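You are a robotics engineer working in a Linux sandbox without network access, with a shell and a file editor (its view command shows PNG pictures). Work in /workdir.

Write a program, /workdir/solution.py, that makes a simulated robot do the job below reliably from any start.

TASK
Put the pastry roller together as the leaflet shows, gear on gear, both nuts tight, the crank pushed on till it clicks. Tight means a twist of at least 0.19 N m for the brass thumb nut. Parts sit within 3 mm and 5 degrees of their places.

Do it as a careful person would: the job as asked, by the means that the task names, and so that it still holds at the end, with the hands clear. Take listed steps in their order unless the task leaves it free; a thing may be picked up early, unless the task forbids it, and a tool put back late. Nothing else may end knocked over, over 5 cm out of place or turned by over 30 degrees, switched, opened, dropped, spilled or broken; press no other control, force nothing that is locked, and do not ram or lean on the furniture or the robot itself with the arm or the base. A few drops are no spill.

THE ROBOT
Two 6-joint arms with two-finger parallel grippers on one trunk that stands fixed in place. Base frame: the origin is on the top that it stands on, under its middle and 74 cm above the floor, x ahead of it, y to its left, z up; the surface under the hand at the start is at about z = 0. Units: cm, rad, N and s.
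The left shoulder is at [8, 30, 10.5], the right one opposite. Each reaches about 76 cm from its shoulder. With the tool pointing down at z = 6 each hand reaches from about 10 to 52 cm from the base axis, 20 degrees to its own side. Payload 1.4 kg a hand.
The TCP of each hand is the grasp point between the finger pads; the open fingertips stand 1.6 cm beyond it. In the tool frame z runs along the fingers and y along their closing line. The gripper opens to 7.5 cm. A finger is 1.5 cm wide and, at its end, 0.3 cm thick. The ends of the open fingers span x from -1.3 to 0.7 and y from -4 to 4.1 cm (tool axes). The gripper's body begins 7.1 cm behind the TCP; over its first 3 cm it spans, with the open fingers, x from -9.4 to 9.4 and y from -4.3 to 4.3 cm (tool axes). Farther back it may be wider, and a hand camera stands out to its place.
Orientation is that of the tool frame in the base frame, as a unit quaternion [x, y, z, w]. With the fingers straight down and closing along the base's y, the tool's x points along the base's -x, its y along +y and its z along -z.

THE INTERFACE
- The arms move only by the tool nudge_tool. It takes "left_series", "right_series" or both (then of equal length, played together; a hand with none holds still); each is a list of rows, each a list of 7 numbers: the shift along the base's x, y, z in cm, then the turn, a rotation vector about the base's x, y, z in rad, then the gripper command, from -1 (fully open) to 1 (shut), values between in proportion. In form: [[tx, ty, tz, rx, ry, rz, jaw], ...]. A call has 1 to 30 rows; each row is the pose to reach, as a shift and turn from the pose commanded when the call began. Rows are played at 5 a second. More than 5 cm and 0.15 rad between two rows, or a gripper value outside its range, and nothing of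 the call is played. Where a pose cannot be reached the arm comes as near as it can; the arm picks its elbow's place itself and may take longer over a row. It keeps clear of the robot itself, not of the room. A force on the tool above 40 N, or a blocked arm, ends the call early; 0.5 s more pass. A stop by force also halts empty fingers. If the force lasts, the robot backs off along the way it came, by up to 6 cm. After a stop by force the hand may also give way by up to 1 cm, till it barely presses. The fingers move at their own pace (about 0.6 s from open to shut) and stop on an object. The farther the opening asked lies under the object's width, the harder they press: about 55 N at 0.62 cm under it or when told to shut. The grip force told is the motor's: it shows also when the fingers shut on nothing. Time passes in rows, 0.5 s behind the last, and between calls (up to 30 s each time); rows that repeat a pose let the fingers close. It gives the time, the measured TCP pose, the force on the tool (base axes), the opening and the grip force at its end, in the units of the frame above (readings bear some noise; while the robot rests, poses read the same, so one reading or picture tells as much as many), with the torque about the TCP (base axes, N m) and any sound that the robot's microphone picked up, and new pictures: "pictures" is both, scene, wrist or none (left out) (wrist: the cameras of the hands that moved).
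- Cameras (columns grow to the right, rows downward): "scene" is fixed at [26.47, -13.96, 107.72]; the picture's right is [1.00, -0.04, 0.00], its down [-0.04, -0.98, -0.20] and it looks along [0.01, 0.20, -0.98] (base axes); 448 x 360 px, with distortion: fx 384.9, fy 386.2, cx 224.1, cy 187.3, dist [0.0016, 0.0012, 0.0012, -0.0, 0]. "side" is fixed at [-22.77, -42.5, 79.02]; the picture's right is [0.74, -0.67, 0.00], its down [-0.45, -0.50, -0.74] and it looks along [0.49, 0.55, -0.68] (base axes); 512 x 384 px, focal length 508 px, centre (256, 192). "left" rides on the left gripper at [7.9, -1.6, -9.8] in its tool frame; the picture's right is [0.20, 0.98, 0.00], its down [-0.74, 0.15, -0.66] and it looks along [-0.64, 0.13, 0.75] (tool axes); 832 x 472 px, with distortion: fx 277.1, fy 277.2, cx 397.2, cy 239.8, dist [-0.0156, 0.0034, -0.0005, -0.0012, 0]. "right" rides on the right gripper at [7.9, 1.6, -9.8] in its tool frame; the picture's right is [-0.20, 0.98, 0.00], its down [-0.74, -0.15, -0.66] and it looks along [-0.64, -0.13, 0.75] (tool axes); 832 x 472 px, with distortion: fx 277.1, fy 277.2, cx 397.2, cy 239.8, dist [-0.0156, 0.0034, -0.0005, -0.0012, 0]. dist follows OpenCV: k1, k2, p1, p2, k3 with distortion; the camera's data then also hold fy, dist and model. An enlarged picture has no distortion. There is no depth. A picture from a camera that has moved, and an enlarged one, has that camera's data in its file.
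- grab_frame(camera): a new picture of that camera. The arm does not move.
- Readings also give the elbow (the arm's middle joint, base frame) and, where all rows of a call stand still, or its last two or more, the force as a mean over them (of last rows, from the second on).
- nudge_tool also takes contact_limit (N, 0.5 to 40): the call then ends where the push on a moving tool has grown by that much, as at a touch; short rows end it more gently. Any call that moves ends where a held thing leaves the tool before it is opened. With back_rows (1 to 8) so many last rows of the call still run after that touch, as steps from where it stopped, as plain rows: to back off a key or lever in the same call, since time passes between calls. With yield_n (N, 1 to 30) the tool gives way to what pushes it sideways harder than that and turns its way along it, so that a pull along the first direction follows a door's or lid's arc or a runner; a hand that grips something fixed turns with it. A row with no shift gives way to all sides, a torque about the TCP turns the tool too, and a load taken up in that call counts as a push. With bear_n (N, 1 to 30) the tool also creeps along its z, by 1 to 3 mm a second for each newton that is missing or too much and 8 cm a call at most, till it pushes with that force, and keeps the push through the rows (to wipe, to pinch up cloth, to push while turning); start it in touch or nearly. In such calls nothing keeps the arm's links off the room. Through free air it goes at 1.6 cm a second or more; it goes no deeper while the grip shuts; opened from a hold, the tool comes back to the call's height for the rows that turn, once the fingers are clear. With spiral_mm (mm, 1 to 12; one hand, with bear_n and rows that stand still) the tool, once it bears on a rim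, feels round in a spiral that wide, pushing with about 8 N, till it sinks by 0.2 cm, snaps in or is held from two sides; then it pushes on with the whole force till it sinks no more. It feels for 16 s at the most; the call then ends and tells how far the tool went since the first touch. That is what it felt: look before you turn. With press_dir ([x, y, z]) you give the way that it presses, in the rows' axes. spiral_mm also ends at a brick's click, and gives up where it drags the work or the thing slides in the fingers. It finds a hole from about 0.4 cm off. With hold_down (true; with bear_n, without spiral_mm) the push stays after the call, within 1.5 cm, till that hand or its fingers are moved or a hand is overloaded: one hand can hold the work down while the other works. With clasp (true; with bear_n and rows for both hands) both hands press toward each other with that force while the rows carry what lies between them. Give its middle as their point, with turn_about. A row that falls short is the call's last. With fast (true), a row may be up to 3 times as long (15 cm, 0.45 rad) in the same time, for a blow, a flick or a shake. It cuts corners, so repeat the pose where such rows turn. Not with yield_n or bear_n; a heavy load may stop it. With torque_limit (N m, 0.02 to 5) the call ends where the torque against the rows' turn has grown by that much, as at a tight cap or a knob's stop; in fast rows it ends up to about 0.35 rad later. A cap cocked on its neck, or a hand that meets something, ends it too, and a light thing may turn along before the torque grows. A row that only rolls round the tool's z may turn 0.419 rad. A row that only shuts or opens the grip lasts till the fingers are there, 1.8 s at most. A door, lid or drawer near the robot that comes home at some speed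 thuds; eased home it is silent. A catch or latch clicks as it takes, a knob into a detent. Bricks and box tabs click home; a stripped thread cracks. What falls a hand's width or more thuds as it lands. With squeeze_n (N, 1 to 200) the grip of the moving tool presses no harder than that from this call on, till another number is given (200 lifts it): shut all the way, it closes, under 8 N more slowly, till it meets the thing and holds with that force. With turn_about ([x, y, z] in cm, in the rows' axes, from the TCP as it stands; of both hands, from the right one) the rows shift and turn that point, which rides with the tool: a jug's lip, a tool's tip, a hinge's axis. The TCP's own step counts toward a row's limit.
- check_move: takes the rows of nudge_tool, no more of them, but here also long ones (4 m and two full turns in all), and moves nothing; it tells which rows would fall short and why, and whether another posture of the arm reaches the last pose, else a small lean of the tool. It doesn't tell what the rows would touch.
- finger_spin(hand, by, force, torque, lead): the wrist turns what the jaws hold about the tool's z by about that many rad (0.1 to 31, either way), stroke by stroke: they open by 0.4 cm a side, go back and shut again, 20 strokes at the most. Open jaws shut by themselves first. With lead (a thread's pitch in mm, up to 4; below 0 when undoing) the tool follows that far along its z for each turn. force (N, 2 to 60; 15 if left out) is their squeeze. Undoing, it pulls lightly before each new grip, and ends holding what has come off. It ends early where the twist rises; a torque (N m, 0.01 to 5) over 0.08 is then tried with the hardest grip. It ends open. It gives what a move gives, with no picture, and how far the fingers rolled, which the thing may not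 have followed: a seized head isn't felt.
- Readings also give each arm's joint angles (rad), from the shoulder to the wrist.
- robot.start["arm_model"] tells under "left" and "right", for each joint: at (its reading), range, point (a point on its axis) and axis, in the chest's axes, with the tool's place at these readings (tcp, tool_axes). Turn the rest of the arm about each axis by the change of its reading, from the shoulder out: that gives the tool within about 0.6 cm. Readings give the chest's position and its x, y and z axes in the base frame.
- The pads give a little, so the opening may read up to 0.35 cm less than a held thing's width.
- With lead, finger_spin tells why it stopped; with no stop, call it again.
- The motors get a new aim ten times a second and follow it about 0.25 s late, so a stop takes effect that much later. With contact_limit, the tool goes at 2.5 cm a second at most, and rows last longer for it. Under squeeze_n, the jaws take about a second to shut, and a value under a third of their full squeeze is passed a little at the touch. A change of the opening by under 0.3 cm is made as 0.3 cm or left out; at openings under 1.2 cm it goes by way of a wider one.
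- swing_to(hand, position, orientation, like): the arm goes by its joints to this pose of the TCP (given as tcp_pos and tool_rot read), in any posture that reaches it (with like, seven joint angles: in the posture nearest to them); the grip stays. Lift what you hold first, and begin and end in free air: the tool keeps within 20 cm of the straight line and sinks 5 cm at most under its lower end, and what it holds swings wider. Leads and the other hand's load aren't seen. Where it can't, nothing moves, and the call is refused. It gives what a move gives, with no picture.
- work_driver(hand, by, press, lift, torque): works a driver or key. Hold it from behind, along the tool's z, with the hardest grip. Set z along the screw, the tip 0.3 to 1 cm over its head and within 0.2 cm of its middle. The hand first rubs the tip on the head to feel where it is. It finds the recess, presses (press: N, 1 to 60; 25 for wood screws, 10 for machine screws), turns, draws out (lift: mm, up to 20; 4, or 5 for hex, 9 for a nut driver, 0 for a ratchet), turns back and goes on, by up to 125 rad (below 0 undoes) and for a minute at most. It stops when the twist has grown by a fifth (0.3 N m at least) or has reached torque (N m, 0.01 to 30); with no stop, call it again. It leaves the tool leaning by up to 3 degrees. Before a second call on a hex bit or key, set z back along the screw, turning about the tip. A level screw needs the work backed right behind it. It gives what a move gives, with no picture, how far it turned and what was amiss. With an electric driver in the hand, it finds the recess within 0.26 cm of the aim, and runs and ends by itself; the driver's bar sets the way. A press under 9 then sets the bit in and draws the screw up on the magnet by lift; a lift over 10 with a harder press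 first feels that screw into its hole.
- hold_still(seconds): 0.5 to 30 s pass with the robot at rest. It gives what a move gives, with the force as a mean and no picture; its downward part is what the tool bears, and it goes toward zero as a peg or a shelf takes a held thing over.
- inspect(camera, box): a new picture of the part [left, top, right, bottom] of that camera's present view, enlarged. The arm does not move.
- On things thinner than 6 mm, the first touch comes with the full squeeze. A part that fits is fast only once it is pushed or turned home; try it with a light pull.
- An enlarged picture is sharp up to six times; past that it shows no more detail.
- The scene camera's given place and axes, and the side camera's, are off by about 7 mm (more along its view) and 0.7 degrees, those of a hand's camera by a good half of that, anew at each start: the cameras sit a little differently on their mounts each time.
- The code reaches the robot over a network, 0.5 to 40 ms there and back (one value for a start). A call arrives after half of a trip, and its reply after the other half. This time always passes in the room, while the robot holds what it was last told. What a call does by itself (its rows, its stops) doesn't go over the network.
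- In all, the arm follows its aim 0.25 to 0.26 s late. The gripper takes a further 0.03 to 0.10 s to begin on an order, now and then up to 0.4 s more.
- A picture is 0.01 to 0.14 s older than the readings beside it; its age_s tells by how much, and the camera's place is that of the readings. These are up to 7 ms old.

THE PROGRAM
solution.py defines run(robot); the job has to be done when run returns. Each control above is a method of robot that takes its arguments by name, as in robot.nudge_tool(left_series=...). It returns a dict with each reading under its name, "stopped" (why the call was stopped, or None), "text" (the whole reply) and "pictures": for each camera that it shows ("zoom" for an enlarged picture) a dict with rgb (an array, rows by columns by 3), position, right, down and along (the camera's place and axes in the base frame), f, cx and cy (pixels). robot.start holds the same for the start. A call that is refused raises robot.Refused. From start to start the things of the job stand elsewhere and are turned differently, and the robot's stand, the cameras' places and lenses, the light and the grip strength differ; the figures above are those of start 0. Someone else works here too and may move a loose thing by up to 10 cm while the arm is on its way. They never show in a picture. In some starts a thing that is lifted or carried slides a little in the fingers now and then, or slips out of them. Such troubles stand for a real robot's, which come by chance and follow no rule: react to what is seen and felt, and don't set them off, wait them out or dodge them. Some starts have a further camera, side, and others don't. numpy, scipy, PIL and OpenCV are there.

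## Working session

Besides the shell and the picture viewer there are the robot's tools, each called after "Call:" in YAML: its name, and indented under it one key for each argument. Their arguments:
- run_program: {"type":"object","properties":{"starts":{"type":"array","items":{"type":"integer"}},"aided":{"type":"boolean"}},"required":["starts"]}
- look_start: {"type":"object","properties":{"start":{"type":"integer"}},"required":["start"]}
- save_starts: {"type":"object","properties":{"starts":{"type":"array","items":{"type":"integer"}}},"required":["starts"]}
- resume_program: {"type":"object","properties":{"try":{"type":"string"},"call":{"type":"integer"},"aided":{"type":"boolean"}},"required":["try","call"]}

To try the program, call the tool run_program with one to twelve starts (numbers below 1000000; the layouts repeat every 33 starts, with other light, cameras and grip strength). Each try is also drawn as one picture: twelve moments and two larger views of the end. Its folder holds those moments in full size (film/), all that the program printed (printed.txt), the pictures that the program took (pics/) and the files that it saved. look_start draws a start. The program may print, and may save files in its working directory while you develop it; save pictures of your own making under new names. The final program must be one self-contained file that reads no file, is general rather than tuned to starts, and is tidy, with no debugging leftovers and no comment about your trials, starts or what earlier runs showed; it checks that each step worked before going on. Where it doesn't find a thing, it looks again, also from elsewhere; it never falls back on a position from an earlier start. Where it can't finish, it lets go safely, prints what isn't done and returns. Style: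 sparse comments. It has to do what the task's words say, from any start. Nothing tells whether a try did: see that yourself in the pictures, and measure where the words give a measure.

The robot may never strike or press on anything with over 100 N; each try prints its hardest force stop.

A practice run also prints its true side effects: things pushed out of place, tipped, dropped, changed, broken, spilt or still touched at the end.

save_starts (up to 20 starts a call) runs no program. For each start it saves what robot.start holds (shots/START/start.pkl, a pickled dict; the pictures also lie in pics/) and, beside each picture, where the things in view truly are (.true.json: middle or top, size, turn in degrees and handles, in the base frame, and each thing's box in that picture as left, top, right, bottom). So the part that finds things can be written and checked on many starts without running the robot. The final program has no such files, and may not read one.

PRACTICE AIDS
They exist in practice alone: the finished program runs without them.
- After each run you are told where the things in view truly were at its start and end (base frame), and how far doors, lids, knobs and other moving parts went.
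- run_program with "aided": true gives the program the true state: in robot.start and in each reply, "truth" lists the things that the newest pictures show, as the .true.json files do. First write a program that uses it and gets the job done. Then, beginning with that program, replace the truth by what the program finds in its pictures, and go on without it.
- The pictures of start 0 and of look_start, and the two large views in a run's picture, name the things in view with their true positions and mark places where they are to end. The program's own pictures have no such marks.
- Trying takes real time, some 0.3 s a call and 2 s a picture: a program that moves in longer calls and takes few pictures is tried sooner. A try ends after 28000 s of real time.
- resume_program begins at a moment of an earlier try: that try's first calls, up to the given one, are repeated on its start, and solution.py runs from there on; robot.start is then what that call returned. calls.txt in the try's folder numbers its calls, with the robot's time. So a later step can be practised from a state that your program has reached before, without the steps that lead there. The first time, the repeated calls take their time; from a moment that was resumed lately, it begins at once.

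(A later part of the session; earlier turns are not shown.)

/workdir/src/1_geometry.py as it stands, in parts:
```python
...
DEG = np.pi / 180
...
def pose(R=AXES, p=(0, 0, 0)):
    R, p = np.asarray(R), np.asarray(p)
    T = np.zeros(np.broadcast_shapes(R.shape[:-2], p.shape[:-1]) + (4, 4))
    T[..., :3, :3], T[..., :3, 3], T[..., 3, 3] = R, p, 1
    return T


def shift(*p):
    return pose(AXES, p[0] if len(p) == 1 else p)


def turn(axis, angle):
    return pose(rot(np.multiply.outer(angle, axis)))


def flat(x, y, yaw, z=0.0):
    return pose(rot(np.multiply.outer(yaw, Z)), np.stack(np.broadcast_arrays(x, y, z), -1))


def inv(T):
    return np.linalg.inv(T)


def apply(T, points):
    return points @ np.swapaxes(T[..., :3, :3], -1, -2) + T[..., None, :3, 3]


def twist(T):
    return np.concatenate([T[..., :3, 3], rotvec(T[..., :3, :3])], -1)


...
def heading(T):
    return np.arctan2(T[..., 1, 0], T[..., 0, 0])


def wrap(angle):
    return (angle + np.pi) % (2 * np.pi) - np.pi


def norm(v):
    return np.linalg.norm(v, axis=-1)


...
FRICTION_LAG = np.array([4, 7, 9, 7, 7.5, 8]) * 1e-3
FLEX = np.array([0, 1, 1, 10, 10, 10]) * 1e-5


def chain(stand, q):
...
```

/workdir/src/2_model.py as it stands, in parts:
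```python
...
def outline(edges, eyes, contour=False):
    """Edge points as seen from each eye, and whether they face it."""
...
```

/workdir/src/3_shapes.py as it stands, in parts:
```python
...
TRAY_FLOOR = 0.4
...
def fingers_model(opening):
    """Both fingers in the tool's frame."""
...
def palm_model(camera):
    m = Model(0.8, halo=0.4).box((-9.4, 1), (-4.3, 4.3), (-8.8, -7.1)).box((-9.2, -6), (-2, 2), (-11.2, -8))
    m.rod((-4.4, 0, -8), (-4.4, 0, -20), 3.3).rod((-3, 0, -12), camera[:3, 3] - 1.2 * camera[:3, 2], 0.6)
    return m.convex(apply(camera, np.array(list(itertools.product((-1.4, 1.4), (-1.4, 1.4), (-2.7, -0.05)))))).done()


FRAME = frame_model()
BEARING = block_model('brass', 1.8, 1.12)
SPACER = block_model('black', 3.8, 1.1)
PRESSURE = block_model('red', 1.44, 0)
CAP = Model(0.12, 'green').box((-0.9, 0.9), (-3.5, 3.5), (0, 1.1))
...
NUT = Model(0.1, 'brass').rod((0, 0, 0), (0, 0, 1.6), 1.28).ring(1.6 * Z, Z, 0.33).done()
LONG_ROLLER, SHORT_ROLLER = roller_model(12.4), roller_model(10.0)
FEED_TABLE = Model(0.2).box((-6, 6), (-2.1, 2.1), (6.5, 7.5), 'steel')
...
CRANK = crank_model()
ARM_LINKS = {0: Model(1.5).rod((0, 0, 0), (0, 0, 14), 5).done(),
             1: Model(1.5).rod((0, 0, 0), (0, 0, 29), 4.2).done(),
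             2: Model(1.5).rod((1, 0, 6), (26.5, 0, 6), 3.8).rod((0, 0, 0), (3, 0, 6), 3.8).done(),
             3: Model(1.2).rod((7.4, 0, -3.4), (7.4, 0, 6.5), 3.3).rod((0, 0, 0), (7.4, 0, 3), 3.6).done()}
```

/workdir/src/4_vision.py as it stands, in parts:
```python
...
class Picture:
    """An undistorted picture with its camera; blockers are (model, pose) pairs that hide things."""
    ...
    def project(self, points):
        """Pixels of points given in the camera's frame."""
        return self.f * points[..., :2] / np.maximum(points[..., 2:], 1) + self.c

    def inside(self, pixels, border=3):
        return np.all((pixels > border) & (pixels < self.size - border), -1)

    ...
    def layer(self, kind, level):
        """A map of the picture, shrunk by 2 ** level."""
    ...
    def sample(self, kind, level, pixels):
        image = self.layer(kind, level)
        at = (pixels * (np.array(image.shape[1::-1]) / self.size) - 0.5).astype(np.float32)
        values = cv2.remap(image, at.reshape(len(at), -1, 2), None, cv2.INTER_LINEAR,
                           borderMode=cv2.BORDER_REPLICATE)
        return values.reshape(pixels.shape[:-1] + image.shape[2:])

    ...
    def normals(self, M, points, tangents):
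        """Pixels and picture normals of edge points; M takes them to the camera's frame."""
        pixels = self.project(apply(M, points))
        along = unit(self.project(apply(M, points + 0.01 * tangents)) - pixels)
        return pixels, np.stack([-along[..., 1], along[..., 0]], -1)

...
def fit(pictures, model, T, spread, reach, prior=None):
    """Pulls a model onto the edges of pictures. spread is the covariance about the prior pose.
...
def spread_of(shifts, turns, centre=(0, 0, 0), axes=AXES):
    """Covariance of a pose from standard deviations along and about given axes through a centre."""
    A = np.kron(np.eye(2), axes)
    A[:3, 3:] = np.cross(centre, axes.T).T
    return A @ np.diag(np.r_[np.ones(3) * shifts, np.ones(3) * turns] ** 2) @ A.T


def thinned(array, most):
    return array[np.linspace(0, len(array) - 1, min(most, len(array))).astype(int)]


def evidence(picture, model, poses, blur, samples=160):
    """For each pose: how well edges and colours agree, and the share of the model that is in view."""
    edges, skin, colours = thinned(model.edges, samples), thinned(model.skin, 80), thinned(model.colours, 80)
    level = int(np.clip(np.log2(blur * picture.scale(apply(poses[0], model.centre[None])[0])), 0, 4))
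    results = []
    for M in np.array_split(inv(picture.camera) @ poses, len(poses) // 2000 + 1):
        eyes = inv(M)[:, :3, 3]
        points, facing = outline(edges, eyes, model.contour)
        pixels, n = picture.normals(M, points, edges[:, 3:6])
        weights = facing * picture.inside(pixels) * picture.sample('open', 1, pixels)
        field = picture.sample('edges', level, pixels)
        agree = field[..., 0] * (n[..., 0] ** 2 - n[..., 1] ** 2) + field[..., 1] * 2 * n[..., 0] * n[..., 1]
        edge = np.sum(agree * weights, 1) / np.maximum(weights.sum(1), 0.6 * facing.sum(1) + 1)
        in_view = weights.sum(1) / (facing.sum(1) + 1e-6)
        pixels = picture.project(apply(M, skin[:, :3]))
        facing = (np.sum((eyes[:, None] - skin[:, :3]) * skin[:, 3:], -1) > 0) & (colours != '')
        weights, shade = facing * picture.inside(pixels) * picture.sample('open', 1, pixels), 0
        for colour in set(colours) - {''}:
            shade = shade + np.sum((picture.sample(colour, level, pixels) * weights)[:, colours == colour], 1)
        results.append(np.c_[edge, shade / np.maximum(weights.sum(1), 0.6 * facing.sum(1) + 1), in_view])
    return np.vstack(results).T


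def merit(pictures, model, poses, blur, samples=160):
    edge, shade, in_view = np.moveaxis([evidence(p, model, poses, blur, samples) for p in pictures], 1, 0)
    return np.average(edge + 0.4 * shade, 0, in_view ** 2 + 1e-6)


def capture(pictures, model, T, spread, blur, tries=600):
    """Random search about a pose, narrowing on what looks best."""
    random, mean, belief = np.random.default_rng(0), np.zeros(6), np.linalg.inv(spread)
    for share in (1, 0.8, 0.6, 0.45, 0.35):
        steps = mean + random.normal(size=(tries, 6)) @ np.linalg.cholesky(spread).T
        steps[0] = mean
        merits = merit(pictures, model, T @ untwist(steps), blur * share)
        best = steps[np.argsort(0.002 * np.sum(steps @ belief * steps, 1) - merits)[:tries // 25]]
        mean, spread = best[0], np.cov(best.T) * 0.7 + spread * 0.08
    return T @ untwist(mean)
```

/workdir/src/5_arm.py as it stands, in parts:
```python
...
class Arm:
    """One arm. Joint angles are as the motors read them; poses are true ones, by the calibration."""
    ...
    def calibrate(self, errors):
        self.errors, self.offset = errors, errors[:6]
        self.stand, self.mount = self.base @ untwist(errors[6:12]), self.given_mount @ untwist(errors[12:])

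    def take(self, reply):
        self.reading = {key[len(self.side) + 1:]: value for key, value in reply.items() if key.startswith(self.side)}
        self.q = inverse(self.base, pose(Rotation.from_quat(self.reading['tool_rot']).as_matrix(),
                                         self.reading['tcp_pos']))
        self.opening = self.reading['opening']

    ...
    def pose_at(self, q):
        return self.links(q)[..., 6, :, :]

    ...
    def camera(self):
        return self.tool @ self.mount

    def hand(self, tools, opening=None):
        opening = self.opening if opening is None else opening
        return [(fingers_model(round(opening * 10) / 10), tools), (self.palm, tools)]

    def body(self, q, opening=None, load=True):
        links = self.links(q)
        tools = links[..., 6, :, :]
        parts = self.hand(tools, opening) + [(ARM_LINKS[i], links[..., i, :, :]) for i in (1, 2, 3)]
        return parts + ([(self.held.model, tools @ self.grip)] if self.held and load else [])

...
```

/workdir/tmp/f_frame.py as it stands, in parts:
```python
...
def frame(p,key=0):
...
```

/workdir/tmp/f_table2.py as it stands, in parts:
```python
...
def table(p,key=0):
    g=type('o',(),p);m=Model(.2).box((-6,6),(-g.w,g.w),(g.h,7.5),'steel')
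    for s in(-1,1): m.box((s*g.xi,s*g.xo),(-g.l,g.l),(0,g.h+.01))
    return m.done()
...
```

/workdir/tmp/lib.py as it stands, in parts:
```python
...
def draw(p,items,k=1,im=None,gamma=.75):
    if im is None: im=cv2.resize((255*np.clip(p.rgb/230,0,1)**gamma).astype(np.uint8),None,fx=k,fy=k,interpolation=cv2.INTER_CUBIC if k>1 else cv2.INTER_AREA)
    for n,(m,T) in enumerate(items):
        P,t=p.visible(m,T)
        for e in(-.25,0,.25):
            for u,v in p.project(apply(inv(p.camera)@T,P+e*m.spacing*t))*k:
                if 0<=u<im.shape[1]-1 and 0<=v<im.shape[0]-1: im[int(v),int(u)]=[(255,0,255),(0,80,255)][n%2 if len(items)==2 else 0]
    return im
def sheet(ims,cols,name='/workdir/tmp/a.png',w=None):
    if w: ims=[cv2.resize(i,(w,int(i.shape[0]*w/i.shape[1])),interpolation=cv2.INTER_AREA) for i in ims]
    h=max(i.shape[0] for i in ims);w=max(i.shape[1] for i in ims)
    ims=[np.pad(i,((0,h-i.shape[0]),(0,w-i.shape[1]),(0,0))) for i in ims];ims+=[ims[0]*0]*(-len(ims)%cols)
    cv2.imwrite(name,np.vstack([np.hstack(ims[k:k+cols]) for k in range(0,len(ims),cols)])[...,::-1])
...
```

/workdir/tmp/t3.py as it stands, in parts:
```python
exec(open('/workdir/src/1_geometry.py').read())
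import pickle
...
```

View /workdir/tmp/a.png

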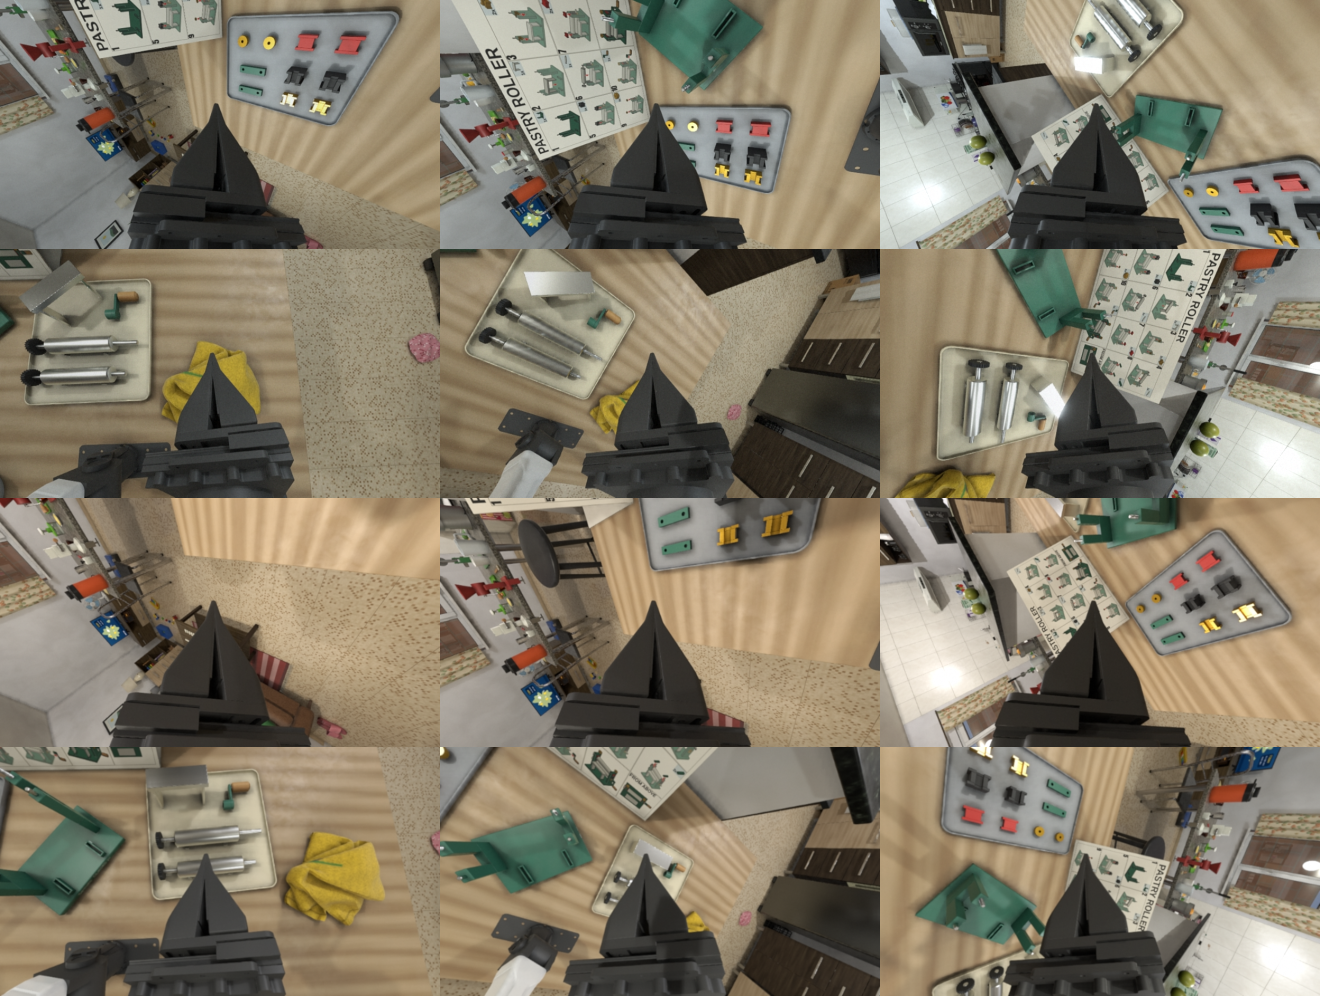

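```bash
cd /workdir && python - <<'E'
s=open('src/4_vision.py').read()
a=s.index("def evidence(");b=s.index("def capture(")
s=s[:a]+'''def evidence(picture, model, poses, blur, samples=160):
    """For each pose: how well edges and colours agree, and the share of the model that is in view."""
    edges, skin, colours = (thinned(a, n) for a, n in ((model.edges, samples), (model.skin, samples // 2),
                                                       (model.colours, samples // 2)))
    seen = inv(picture.camera) @ poses
    centres = apply(seen, model.centre[None])[:, 0]
    near = picture.inside(picture.project(centres), -model.radius * picture.f[0] / norm(centres)[:, None])
    near, results = np.flatnonzero(near & (centres[:, 2] > 3)), np.zeros((3, len(poses)))
    if not len(near):
        return results
    level = int(np.clip(np.log2(blur * picture.f[0] / np.median(centres[near, 2])), 0, 4))
    for picks in np.array_split(near, len(near) // 2000 + 1):
        M = seen[picks]
        eyes = inv(M)[:, :3, 3]
        points, facing = outline(edges, eyes, model.contour)
        pixels, n = picture.normals(M, points, edges[:, 3:6])
        weights = facing * picture.inside(pixels) * picture.sample('open', 1, pixels)
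        field = picture.sample('edges', level, pixels)
        agree = field[..., 0] * (n[..., 0] ** 2 - n[..., 1] ** 2) + field[..., 1] * 2 * n[..., 0] * n[..., 1]
        edge = np.sum(agree * weights, 1) / np.maximum(weights.sum(1), 0.6 * facing.sum(1) + 1)
        in_view = weights.sum(1) / (facing.sum(1) + 1e-6)
        pixels = picture.project(apply(M, skin[:, :3]))
        facing = (np.sum((eyes[:, None] - skin[:, :3]) * skin[:, 3:], -1) > 0) & (colours != '')
        weights, shade = facing * picture.inside(pixels) * picture.sample('open', 1, pixels), 0
        for colour in set(colours) - {''}:
            shade = shade + np.sum((picture.sample(colour, level, pixels) * weights)[:, colours == colour], 1)
        results[:, picks] = edge, shade / np.maximum(weights.sum(1), 0.6 * facing.sum(1) + 1), in_view
    return results


def merit(pictures, model, poses, blur, samples=160):
    edge, shade, in_view = np.moveaxis([evidence(p, model, poses, blur, samples) for p in pictures], 1, 0)
    sharpness = np.array([1 / norm(poses[:, :3, 3] - p.camera[:3, 3]) for p in pictures])
    return np.average(edge + 0.4 * shade, 0, (in_view * sharpness) ** 2 + 1e-12)


'''+s[b:]+'''

def grid(xs, ys, step):
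    return np.array(list(itertools.product(np.arange(*xs, step), np.arange(*ys, step))))


def search(pictures, kind, xs, ys, most, rests=None):
    """The likeliest distinct poses of a kind of thing lying in a region, best first."""
    spots, poses = grid(xs, ys, kind.step), []
    for rest in kind.rests[:1] if rests is None else rests:
        anchor = apply(rest, np.array([kind.anchor]))[0]
        points = np.c_[spots, np.full(len(spots), anchor[2])]
        shade, seen = 0, 0.2
        for picture in pictures:
            local = apply(inv(picture.camera), points)
            pixels = picture.project(local)[:, None]
            weight = (picture.inside(pixels) * picture.sample('open', 1, pixels))[:, 0] * (local[:, 2] > 3)
            shade, seen = shade + weight * picture.sample(kind.colour, 0, pixels)[:, 0], seen + weight
        picks = [i for i in np.argsort(-shade / seen)[:1200] if shade[i] > 0.15 * seen[i]]
        yaws = np.linspace(0, kind.period, int(kind.period * kind.model.radius / kind.step / 1.3) + 1, endpoint=False)
        poses += [flat(*spots[picks].T, np.full(len(picks), yaw)) @ shift(-anchor[0], -anchor[1], 0) @ rest
                  for yaw in yaws if picks]
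    if not poses:
        return []
    poses, best = np.vstack(poses), []
    for samples, blur, keep in ((40, 0.9, 1500), (160, 0.6, 300)):
        poses = poses[np.argsort(-merit(pictures, kind.model, poses, blur * kind.step, samples))[:keep]]
    for T in poses:
        if len(best) < most and all(kind.apart(T, other) > 2.5 * kind.step for other in best):
            best.append(T)
    return best
'''
open('src/4_vision.py','w').write(s)
s=open('src/3_shapes.py').read()
s+='''

class Kind:
    """A sort of thing. anchor: a point of a telling colour; rests: how it can lie; period: of its turn about z."""

    def __init__(self, name, model, colour, anchor, step, period, rests, weight=0.3):
        self.name, self.model, self.colour, self.anchor, self.step = name, model, colour, anchor, step
        self.period, self.rests, self.weight = period, rests, weight

    def apart(self, A, B):
        """About how far the surface moves from one pose to the other, symmetry aside."""
        M = inv(A) @ B
        swing = abs((heading(M) + self.period / 2) % self.period - self.period / 2) if self.period else 0
        return norm(apply(M, self.model.centre[None])[0] - self.model.centre) + self.model.radius * (
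            swing + norm(M[:3, 2] - Z))


class Thing:
    def __init__(self, kind, T):
        self.kind, self.model, self.pose = kind, kind.model, T


UPRIGHT = [shift(0, 0, TRAY_FLOOR)]
KINDS = {kind.name: kind for kind in (
    Kind('frame', FRAME, 'green', (0, 0, 1.2), 1.2, 2 * np.pi, [shift(0, 0, 0)]),
    Kind('feed table', FEED_TABLE, 'steel', (0, 0, 7.5), 0.8, np.pi, UPRIGHT, 1),
    Kind('bearing', BEARING, 'brass', (0, 0.9, 1.8), 0.4, np.pi, UPRIGHT),
    Kind('long roller', LONG_ROLLER, 'black', (-10.6, 0, 0.8), 0.5, 2 * np.pi, [shift(0, 0, 2.25)], 3),
    Kind('spacer', SPACER, 'black', (0, 0, 2.9), 0.4, np.pi, UPRIGHT),
    Kind('short roller', SHORT_ROLLER, 'black', (-10.6, 0, 0.8), 0.5, 2 * np.pi, [shift(0, 0, 2.25)], 3),
    Kind('pressure block', PRESSURE, 'red', (0, 0, 1.4), 0.4, np.pi, UPRIGHT),
    Kind('cap', CAP, 'green', (0, 0, 1.1), 0.4, np.pi, UPRIGHT),
    Kind('nut', NUT, 'brass', (0.7, 0, 1.6), 0.3, 0, UPRIGHT),
    Kind('crank', CRANK, 'green', (1.2, 0, 0.5), 0.4, 2 * np.pi, [shift(0, 0, 1.5), shift(0, 0, 1.5) @ turn(X, np.pi)]))}
'''
open('src/3_shapes.py','w').write(s)
E
cat > src/6_cell.py <<'E'


# ---------------------------------------------------------------- the cell

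TABLE = (12, 52), (-70, 66)


class Cell:
    """The arms and what is known of the things on the table."""

    def __init__(self, robot):
        self.robot = robot
        self.arms = [Arm(self, 'left'), Arm(self, 'right')]
        self.frame, self.parts, self.fixtures = None, [], []
        self.sightings, self.overviews = [], []

    def call(self, name, **arguments):
        reply = getattr(self.robot, name)(**arguments)
        if 'left_tcp_pos' in reply:
            for arm in self.arms:
                arm.take(reply)
        return reply

    def other(self, arm):
        return self.arms[arm is self.arms[0]]

    def things(self, ignore=()):
        held = [arm.held for arm in self.arms]
        return self.fixtures + [(thing.model, thing.pose) for thing in [self.frame] + self.parts
                                if thing and thing not in held and thing not in ignore]

    def obstacles(self, arm, ignore=()):
        other = self.other(arm)
        return self.things(ignore) + other.body(other.q) + [(ARM_LINKS[0], other.stand)]

    # Calibration: joint offsets, the arms' stands and the cameras' mounts, from the fingers and the frame

    def sight_fingers(self, arm, pictures):
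        model, spread = fingers_model(round(arm.opening, 1)), spread_of(0.4, 0.4 * DEG, arm.mount[:3, 3])
        for picture in pictures:
            picture.camera, picture.blockers = arm.given_mount, []
        T = capture(pictures, model, np.eye(4), spread, 0.3)
        T, told, found = fit(pictures, model, T, spread, 0.15, np.eye(4))
        if found > 0.4:
            arm.finger_sighting = inv(arm.given_mount) @ T, 0.3 * np.linalg.cholesky(told + 1e-6 * np.eye(6)).T
        return found > 0.4

    def sight_frame(self, picture):
        """Looks for the frame in one picture whose camera may be some degrees off."""
        kind, results = KINDS['frame'], []
        region = np.add.outer(self.frame.pose[:2, 3], (-7, 7)) if self.frame else TABLE
        for T in search([picture], kind, *region, 3):
            spread = spread_of(0.4, 2.5 * DEG, (inv(T) @ picture.camera)[:3, 3]) + spread_of(0.5, 1.5 * DEG)
            if not self.frame or abs(wrap(heading(T) - heading(self.frame.pose))) < 25 * DEG:
                T, told, found = fit([picture], FRAME, capture([picture], FRAME, T, spread, 0.7, 400), 4 * spread, 0.6)
                in_view = evidence(picture, FRAME, T[None], 0.2)[2, 0]
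                results.append((found * min(1, in_view / 0.6), T, told))
        found, T, told = max(results, key=lambda result: result[0], default=(0, None, None))
        return found, T, told

    def add_sighting(self, picture, T, told):
        weight = np.linalg.cholesky(inv(inv(told + 0.1 * np.eye(6)) + spread_of(0.02, 0.08 * DEG))).T
        self.sightings.append((picture.arm, picture.q, inv(picture.camera) @ T, weight))

        def misses(x):
            rows = [(x[:36].reshape(2, 18) / ERROR_SIZES).ravel()]
            for arm, errors in zip(self.arms, x[:36].reshape(2, 18)):
                arm.calibrate(errors)
                rows.append(arm.finger_sighting[1] @ twist(inv(arm.mount @ arm.finger_sighting[0])))
                own = [sighting[1:] for sighting in self.sightings if sighting[0] is arm]
                if own:
                    q, seen, weights = map(np.array, zip(*own))
                    off = twist(inv(arm.pose_at(q) @ arm.mount @ seen) @ flat(*x[36:]))
                    rows.append(np.einsum('nij,nj->ni', weights, off).ravel())
            return np.concatenate(rows)

        x = np.r_[self.arms[0].errors, self.arms[1].errors, self.frame.pose[:2, 3], heading(self.frame.pose)]
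        for loss in ('soft_l1', 'cauchy'):
            x = least_squares(misses, x, loss=loss, f_scale=2, x_scale='jac', max_nfev=25).x
        self.frame.pose = flat(*x[36:])
        return misses(x)
E
python - <<'E'
s=open('/workdir/src/1_geometry.py').read()
s=s.replace("FLEX = np.array([0, 1, 1, 10, 10, 10]) * 1e-5\n","FLEX = np.array([0, 1, 1, 10, 10, 10]) * 1e-5\nERROR_SIZES = np.r_[[0.05] * 6, 0.15, 0.15, 0.3, 0.015, 0.015, 0.001, [0.4] * 3, [0.008] * 3]\n")
open('/workdir/src/1_geometry.py','w').write(s)
E
cat > tmp/off.py <<'E'
exec(open('/workdir/tmp/lib.py').read())
RUNS=['010_start0','010_start18','010_start6','010_start25','011_start1','011_start5','011_start6','011_start12','011_start21','011_start29']
class R: pass
def load(run):
    d=pickle.load(open(f'/workdir/runs/{run}/data.pkl','rb'));r=R();r.start=d['start'];c=Cell(r)
    t=d['start']['truth'];d['truth']=t if isinstance(t,list) else t['things']
    return d,c
def pic(c,p):
    a=c.arms[p['side']=='right'];a.q,a.opening=p['q'],p['opening']
    P=Picture(p['data'],a.camera,a.hand(a.tool),a.white);P.arm,P.q,P.opening=a,a.q,a.opening
    return P
E
cat > tmp/o_cal.py <<'E'
exec(open('/workdir/tmp/off.py').read())
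for run in RUNS[int(sys.argv[1])::2]:
    t0=time.time();d,c=load(run);tr=[t for t in d['truth'] if 'frame' in t['name']][0]
    for p in d['pics']:
        if p['tag']=='fingers':
            P=pic(c,p);ok=c.sight_fingers(P.arm,[P])
            if not ok: print('no fingers')
    ov=[pic(c,p) for p in d['pics'] if p['tag']=='over'];res=[c.sight_frame(P) for P in ov]
    out=' '.join('%.2f'%r[0]+('!' if r[0] and abs(wrap(heading(r[1])-tr['yaw']*DEG))>.3 else '') for r in res)
    k=np.argmax([r[0] for r in res]);T=res[k][1];c.frame=Thing(KINDS['frame'],flat(*T[:2,3],heading(T)));c.add_sighting(ov[k],*res[k][1:]);t1=time.time()
    fs=[]
    for p in d['pics']:
        if p['tag']=='cal':
            P=pic(c,p);f,T,told=c.sight_frame(P);fs.append('%.2f'%f)
            if f>.4: m=c.add_sighting(P,T,told)
    print(run,out,'|',*fs,'| rms %.1f max %.0f'%(m.std(),abs(m).max()),(c.frame.pose[:2,3]-tr['centre'][:2]).round(2),(wrap(heading(c.frame.pose)-tr['yaw']*DEG)/DEG).round(1),'t %.0f %.0f'%(t1-t0,time.time()-t1),flush=True)
    pickle.dump(([a.errors for a in c.arms],c.frame.pose),open(f'tmp/cal_{run}.pkl','wb'))
E
export OMP_NUM_THREADS=1; python tmp/o_cal.py 0 & python tmp/o_cal.py 1; wait
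```

```text
Traceback (most recent call last):
  File "/workdir/tmp/o_cal.py", line 16, in <module>
    print(run,out,'|',*fs,'| rms %.1f max %.0f'%(m.std(),abs(m).max()),(c.frame.pose[:2,3]-tr['centre'][:2]).round(2),(wrap(heading(c.frame.pose)-tr['yaw']*DEG)/DEG).round(1),'t %.0f %.0f'%(t1-t0,time.time()-t1),flush=True)
                                                 ^
NameError: name 'm' is not defined
Traceback (most recent call last):
  File "/workdir/tmp/o_cal.py", line 16, in <module>
    print(run,out,'|',*fs,'| rms %.1f max %.0f'%(m.std(),abs(m).max()),(c.frame.pose[:2,3]-tr['centre'][:2]).round(2),(wrap(heading(c.frame.pose)-tr['yaw']*DEG)/DEG).round(1),'t %.0f %.0f'%(t1-t0,time.time()-t1),flush=True)
                                                 ^
NameError: name 'm' is not defined
```

```bash
cd /workdir && cat > tmp/o1.py <<'E'
exec(open('/workdir/tmp/off.py').read())
d,c=load(RUNS[4]);tr=[t for t in d['truth'] if 'frame' in t['name']][0];print(tr)
ims=[]
for p in d['pics']:
    if p['tag']=='over':
        P=pic(c,p);print(P.arm.white);t=time.time();S=search([P],KINDS['frame'],*TABLE,3);print([(T[:2,3],round(heading(T)/DEG)) for T in S],time.time()-t)
        f,T,told=c.sight_frame(P);print(f)
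        ims+=[draw(P,[(FRAME,T)] if f else [])]
        if len(ims)<3: ims+=[np.dstack([P.layer('green',0)*255]*3).astype(np.uint8)]
sheet(ims,3,w=500)
E
python tmp/o1.py
```

```text
{'name': 'dough roller frame', 'centre': [36.3, 10.4, 7.8], 'size': [21.0, 14.0, 15.6], 'yaw': -46.0, 'tilt': 0, 'foot_top_z': [0.0, 15.6]}
[30.625 30.315 28.313]
[(array([38.4, 36.8]), 90), (array([39.6, 36.8]), 102), (array([39.6, 36.8]), -102)] 0.10689640045166016
0.0
[30.625 30.315 28.313]
[(array([33.6, 10.4]), 132), (array([34.8, 10.4]), -48), (array([33.6, 11.6]), -42)] 0.2418212890625
0.0
[30.625 30.315 28.313]
[(array([34.8,  9.2]), -42), (array([33.6, 10.4]), -48), (array([33.6, 10.4]), 132)] 0.3301734924316406
0.0
[43.671 44.097 42.053]
[(array([ 38.4, -29.2]), 174), (array([ 39.6, -25.6]), -12), (array([ 38.4, -29.2]), 162)] 0.05364179611206055
0.0
[43.671 44.097 42.053]
[(array([ 42. , -26.8]), 6), (array([ 38.4, -26.8]), 114), (array([ 39.6, -25.6]), 18)] 0.03831601142883301
0.0
[43.671 44.097 42.053]
[(array([36. , 10.4]), -42), (array([33.6, 12.8]), 132), (array([34.8, 11.6]), -48)] 0.2518784999847412
0.0
```

View /workdir/tmp/a.png

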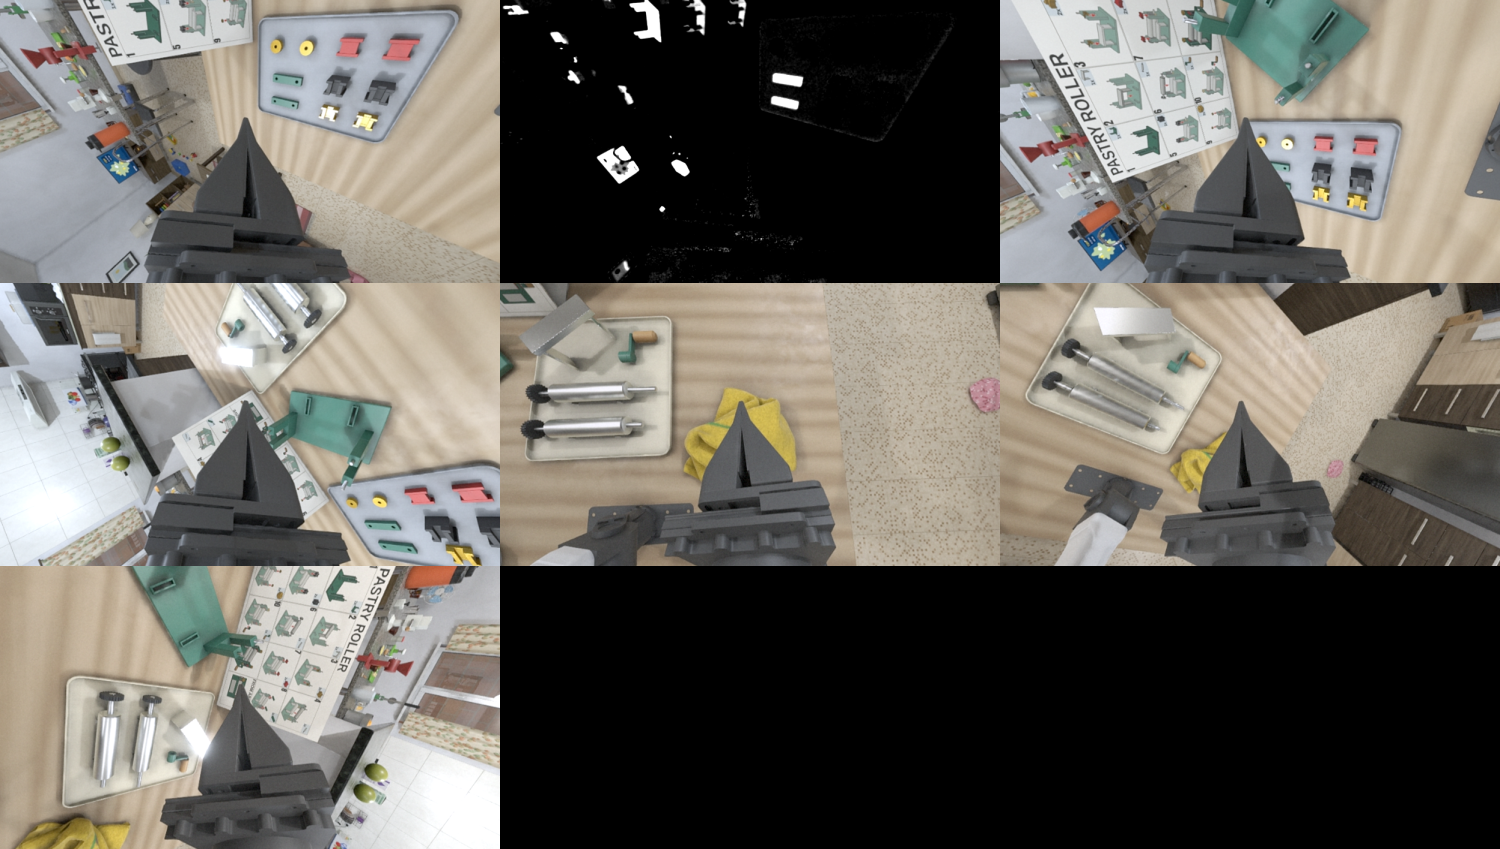

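```bash
cd /workdir && sed -i 's/m = Model(0.8, halo=0.4).box/m = Model(0.8, halo=0).box/; s/(-2.7, -0.05)/(-2.7, -0.6)/' src/3_shapes.py && export OMP_NUM_THREADS=1; python tmp/o_cal.py 0 & python tmp/o_cal.py 1; wait
```

```text
010_start0 0.53 0.17! 0.24 0.15! 0.33! 0.55 | 0.00 0.00 0.00 0.00 0.00 0.00 0.62 0.59 0.55 0.54 0.56 0.57 | rms 2.8 max 14 [0.46 0.28] 0.2 t 5 9
010_start18 0.29! 0.13! 0.15 0.64 0.61 0.64 | 0.58 0.47 0.56 0.60 0.59 0.53 0.21 0.57 0.54 0.56 0.54 0.58 | rms 1.5 max 6 [-0.02  0.66] 1.0 t 5 15
010_start6 0.68 0.68 0.60 0.09! 0.15 0.27 | 0.53 0.58 0.52 0.66 0.50 0.63 0.15 0.20 0.21 0.23 0.19 0.63 | rms 2.5 max 13 [ 0.93 -0.07] -0.3 t 5 10
010_start25 0.64 0.23 0.55 0.56 0.32 0.50 | 0.56 0.55 0.50 0.54 0.64 0.62 0.00 0.00 0.00 0.00 0.00 0.00 | rms 1.4 max 7 [-1.1  -0.18] 0.1 t 6 8
011_start1 0.20! 0.41 0.53 0.14! 0.11! 0.60 | 0.48 0.51 0.56 0.51 0.57 0.57 0.00 0.00 0.00 0.00 0.00 0.00 | rms 1.6 max 8 [-0.14  0.78] 1.5 t 5 11
011_start5 0.00 0.26! 0.42 0.56 0.29 0.48 | 0.47 0.49 0.56 0.54 0.61 0.55 0.49 0.55 0.23 0.51 0.56 0.60 | rms 3.5 max 25 [1.12 0.29] 0.4 t 5 18
011_start6 0.18! 0.29 0.58 0.21! 0.21 0.31 | 0.64 0.50 0.56 0.60 0.57 0.58 0.63 0.55 0.63 0.63 0.59 0.63 | rms 2.3 max 13 [1.   0.84] 1.3 t 6 14
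011_start12 0.00 0.19! 0.54 0.62 0.56 0.54 | 0.59 0.60 0.57 0.57 0.58 0.50 0.34 0.50 0.55 0.52 0.55 0.56 | rms 2.5 max 15 [-0.29  0.37] 1.0 t 5 16
011_start21 0.14! 0.24 0.51 0.15! 0.17! 0.57 | 0.55 0.62 0.63 0.56 0.53 0.55 0.62 0.59 0.58 0.58 0.60 0.58 | rms 2.6 max 14 [-1.5   0.41] 1.2 t 5 18
011_start29 0.00 0.16! 0.52 0.55 0.45 0.49 | 0.55 0.52 0.49 0.51 0.56 0.61 0.54 0.58 0.59 0.58 0.56 0.51 | rms 1.5 max 6 [0.65 0.71] 1.9 t 5 15
```

```bash
cd /workdir && python - <<'E'
s=open('src/6_cell.py').read()
s=s.replace('''        kind, results = KINDS['frame'], []
        region = np.add.outer(self.frame.pose[:2, 3], (-7, 7)) if self.frame else TABLE
        for T in search([picture], kind, *region, 3):
            spread = spread_of(0.4, 2.5 * DEG, (inv(T) @ picture.camera)[:3, 3]) + spread_of(0.5, 1.5 * DEG)
            if not self.frame or abs(wrap(heading(T) - heading(self.frame.pose))) < 25 * DEG:
                T, told, found = fit([picture], FRAME, capture([picture], FRAME, T, spread, 0.7, 400), 4 * spread, 0.6)
                in_view = evidence(picture, FRAME, T[None], 0.2)[2, 0]
                results.append((found * min(1, in_view / 0.6), T, told))
        found, T, told = max(results, key=lambda result: result[0], default=(0, None, None))
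        return found, T, told
''','''        known = any(sighting[0] is picture.arm for sighting in self.sightings)
        region = np.add.outer(self.frame.pose[:2, 3], (-6, 6)) if known else TABLE
        results = [(0, None, None)]
        for T in ([self.frame.pose] if known else []) + search([picture], KINDS['frame'], *region, 4):
            spread = spread_of(0.4, 2.5 * DEG, (inv(T) @ picture.camera)[:3, 3]) + spread_of(0.5, 1.5 * DEG)
            T = capture([picture], FRAME, T, spread, 0.7, 400)
            for reach in (0.7, 0.3):
                T, told, found = fit([picture], FRAME, T, 16 * spread, reach)
            results.append((found * min(1, evidence(picture, FRAME, T[None], 0.2)[2, 0] / 0.6), T, told))
            if known and results[-1][0] > 0.5:
                break
        return max(results, key=lambda result: result[0])
''')
open('src/6_cell.py','w').write(s)
E
cat > tmp/o_cal.py <<'E'
exec(open('/workdir/tmp/off.py').read())
for run in RUNS[int(sys.argv[1])::2]:
    t0=time.time();d,c=load(run);tr=[t for t in d['truth'] if 'frame' in t['name']][0]
    for p in d['pics']:
        if p['tag']=='fingers':
            P=pic(c,p);ok=c.sight_fingers(P.arm,[P])
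            if not ok: print('no fingers')
    fs=[]
    for p in d['pics']:
        if p['tag']!='fingers':
            P=pic(c,p);f,T,told=c.sight_frame(P);fs.append('%.2f'%f)
            if f>.46:
                c.frame=c.frame or Thing(KINDS['frame'],flat(*T[:2,3],heading(T)));m=c.add_sighting(P,T,told)
    print(run,*fs,'| rms %.1f max %.0f'%(m.std(),abs(m).max()),(c.frame.pose[:2,3]-tr['centre'][:2]).round(2),(wrap(heading(c.frame.pose)-tr['yaw']*DEG)/DEG).round(1),'t %.0f'%(time.time()-t0),flush=True)
    pickle.dump(([a.errors for a in c.arms],c.frame.pose,[(s[0].side,*s[1:]) for s in c.sightings],[a.finger_sighting for a in c.arms]),open(f'tmp/cal_{run}.pkl','wb'))
E
export OMP_NUM_THREADS=1; python tmp/o_cal.py 0 & python tmp/o_cal.py 1; wait
```

```text
010_start0 0.53 0.00 0.00 0.00 0.00 0.00 0.00 0.00 0.00 0.14 0.15 0.55 0.62 0.59 0.55 0.54 0.56 0.57 | rms 2.7 max 14 [0.59 0.18] -0.0 t 17
010_start18 0.29 0.20 0.15 0.58 0.48 0.56 0.60 0.59 0.53 0.64 0.61 0.64 0.53 0.57 0.54 0.56 0.54 0.58 | rms 2.1 max 14 [-0.13  0.73] 0.9 t 20
010_start25 0.64 0.57 0.56 0.55 0.55 0.50 0.54 0.64 0.62 0.00 0.00 0.00 0.00 0.00 0.00 0.00 0.00 0.00 | rms 1.5 max 8 [-1.04 -0.26] 0.2 t 15
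010_start6 0.68 0.68 0.60 0.53 0.58 0.52 0.66 0.50 0.63 0.10 0.13 0.30 0.22 0.17 0.21 0.21 0.19 0.63 | rms 2.7 max 16 [ 0.84 -0.09] -0.3 t 19
011_start1 0.16 0.57 0.54 0.48 0.50 0.56 0.51 0.57 0.56 0.00 0.00 0.00 0.00 0.00 0.00 0.00 0.00 0.00 | rms 1.9 max 11 [-0.51  0.26] 0.6 t 15
011_start5 0.00 0.22 0.42 0.32 0.48 0.56 0.53 0.61 0.55 0.56 0.49 0.48 0.49 0.55 0.51 0.52 0.56 0.60 | rms 3.5 max 24 [1.07 0.3 ] 0.6 t 21
011_start6 0.21 0.37 0.58 0.64 0.50 0.56 0.60 0.57 0.58 0.20 0.22 0.47 0.63 0.55 0.63 0.63 0.59 0.63 | rms 3.4 max 25 [1.01 0.96] 1.3 t 19
011_start12 0.00 0.20 0.54 0.59 0.60 0.57 0.57 0.58 0.50 0.62 0.56 0.53 0.54 0.50 0.55 0.52 0.55 0.56 | rms 2.5 max 18 [-0.25  0.31] 1.0 t 18
011_start21 0.17 0.54 0.51 0.56 0.62 0.63 0.56 0.53 0.55 0.18 0.21 0.58 0.62 0.59 0.58 0.58 0.60 0.58 | rms 2.5 max 13 [-1.3   0.38] 0.9 t 19
011_start29 0.00 0.16 0.52 0.55 0.52 0.49 0.51 0.56 0.61 0.55 0.45 0.49 0.54 0.58 0.59 0.58 0.56 0.51 | rms 1.7 max 7 [0.65 0.57] 1.9 t 20
```

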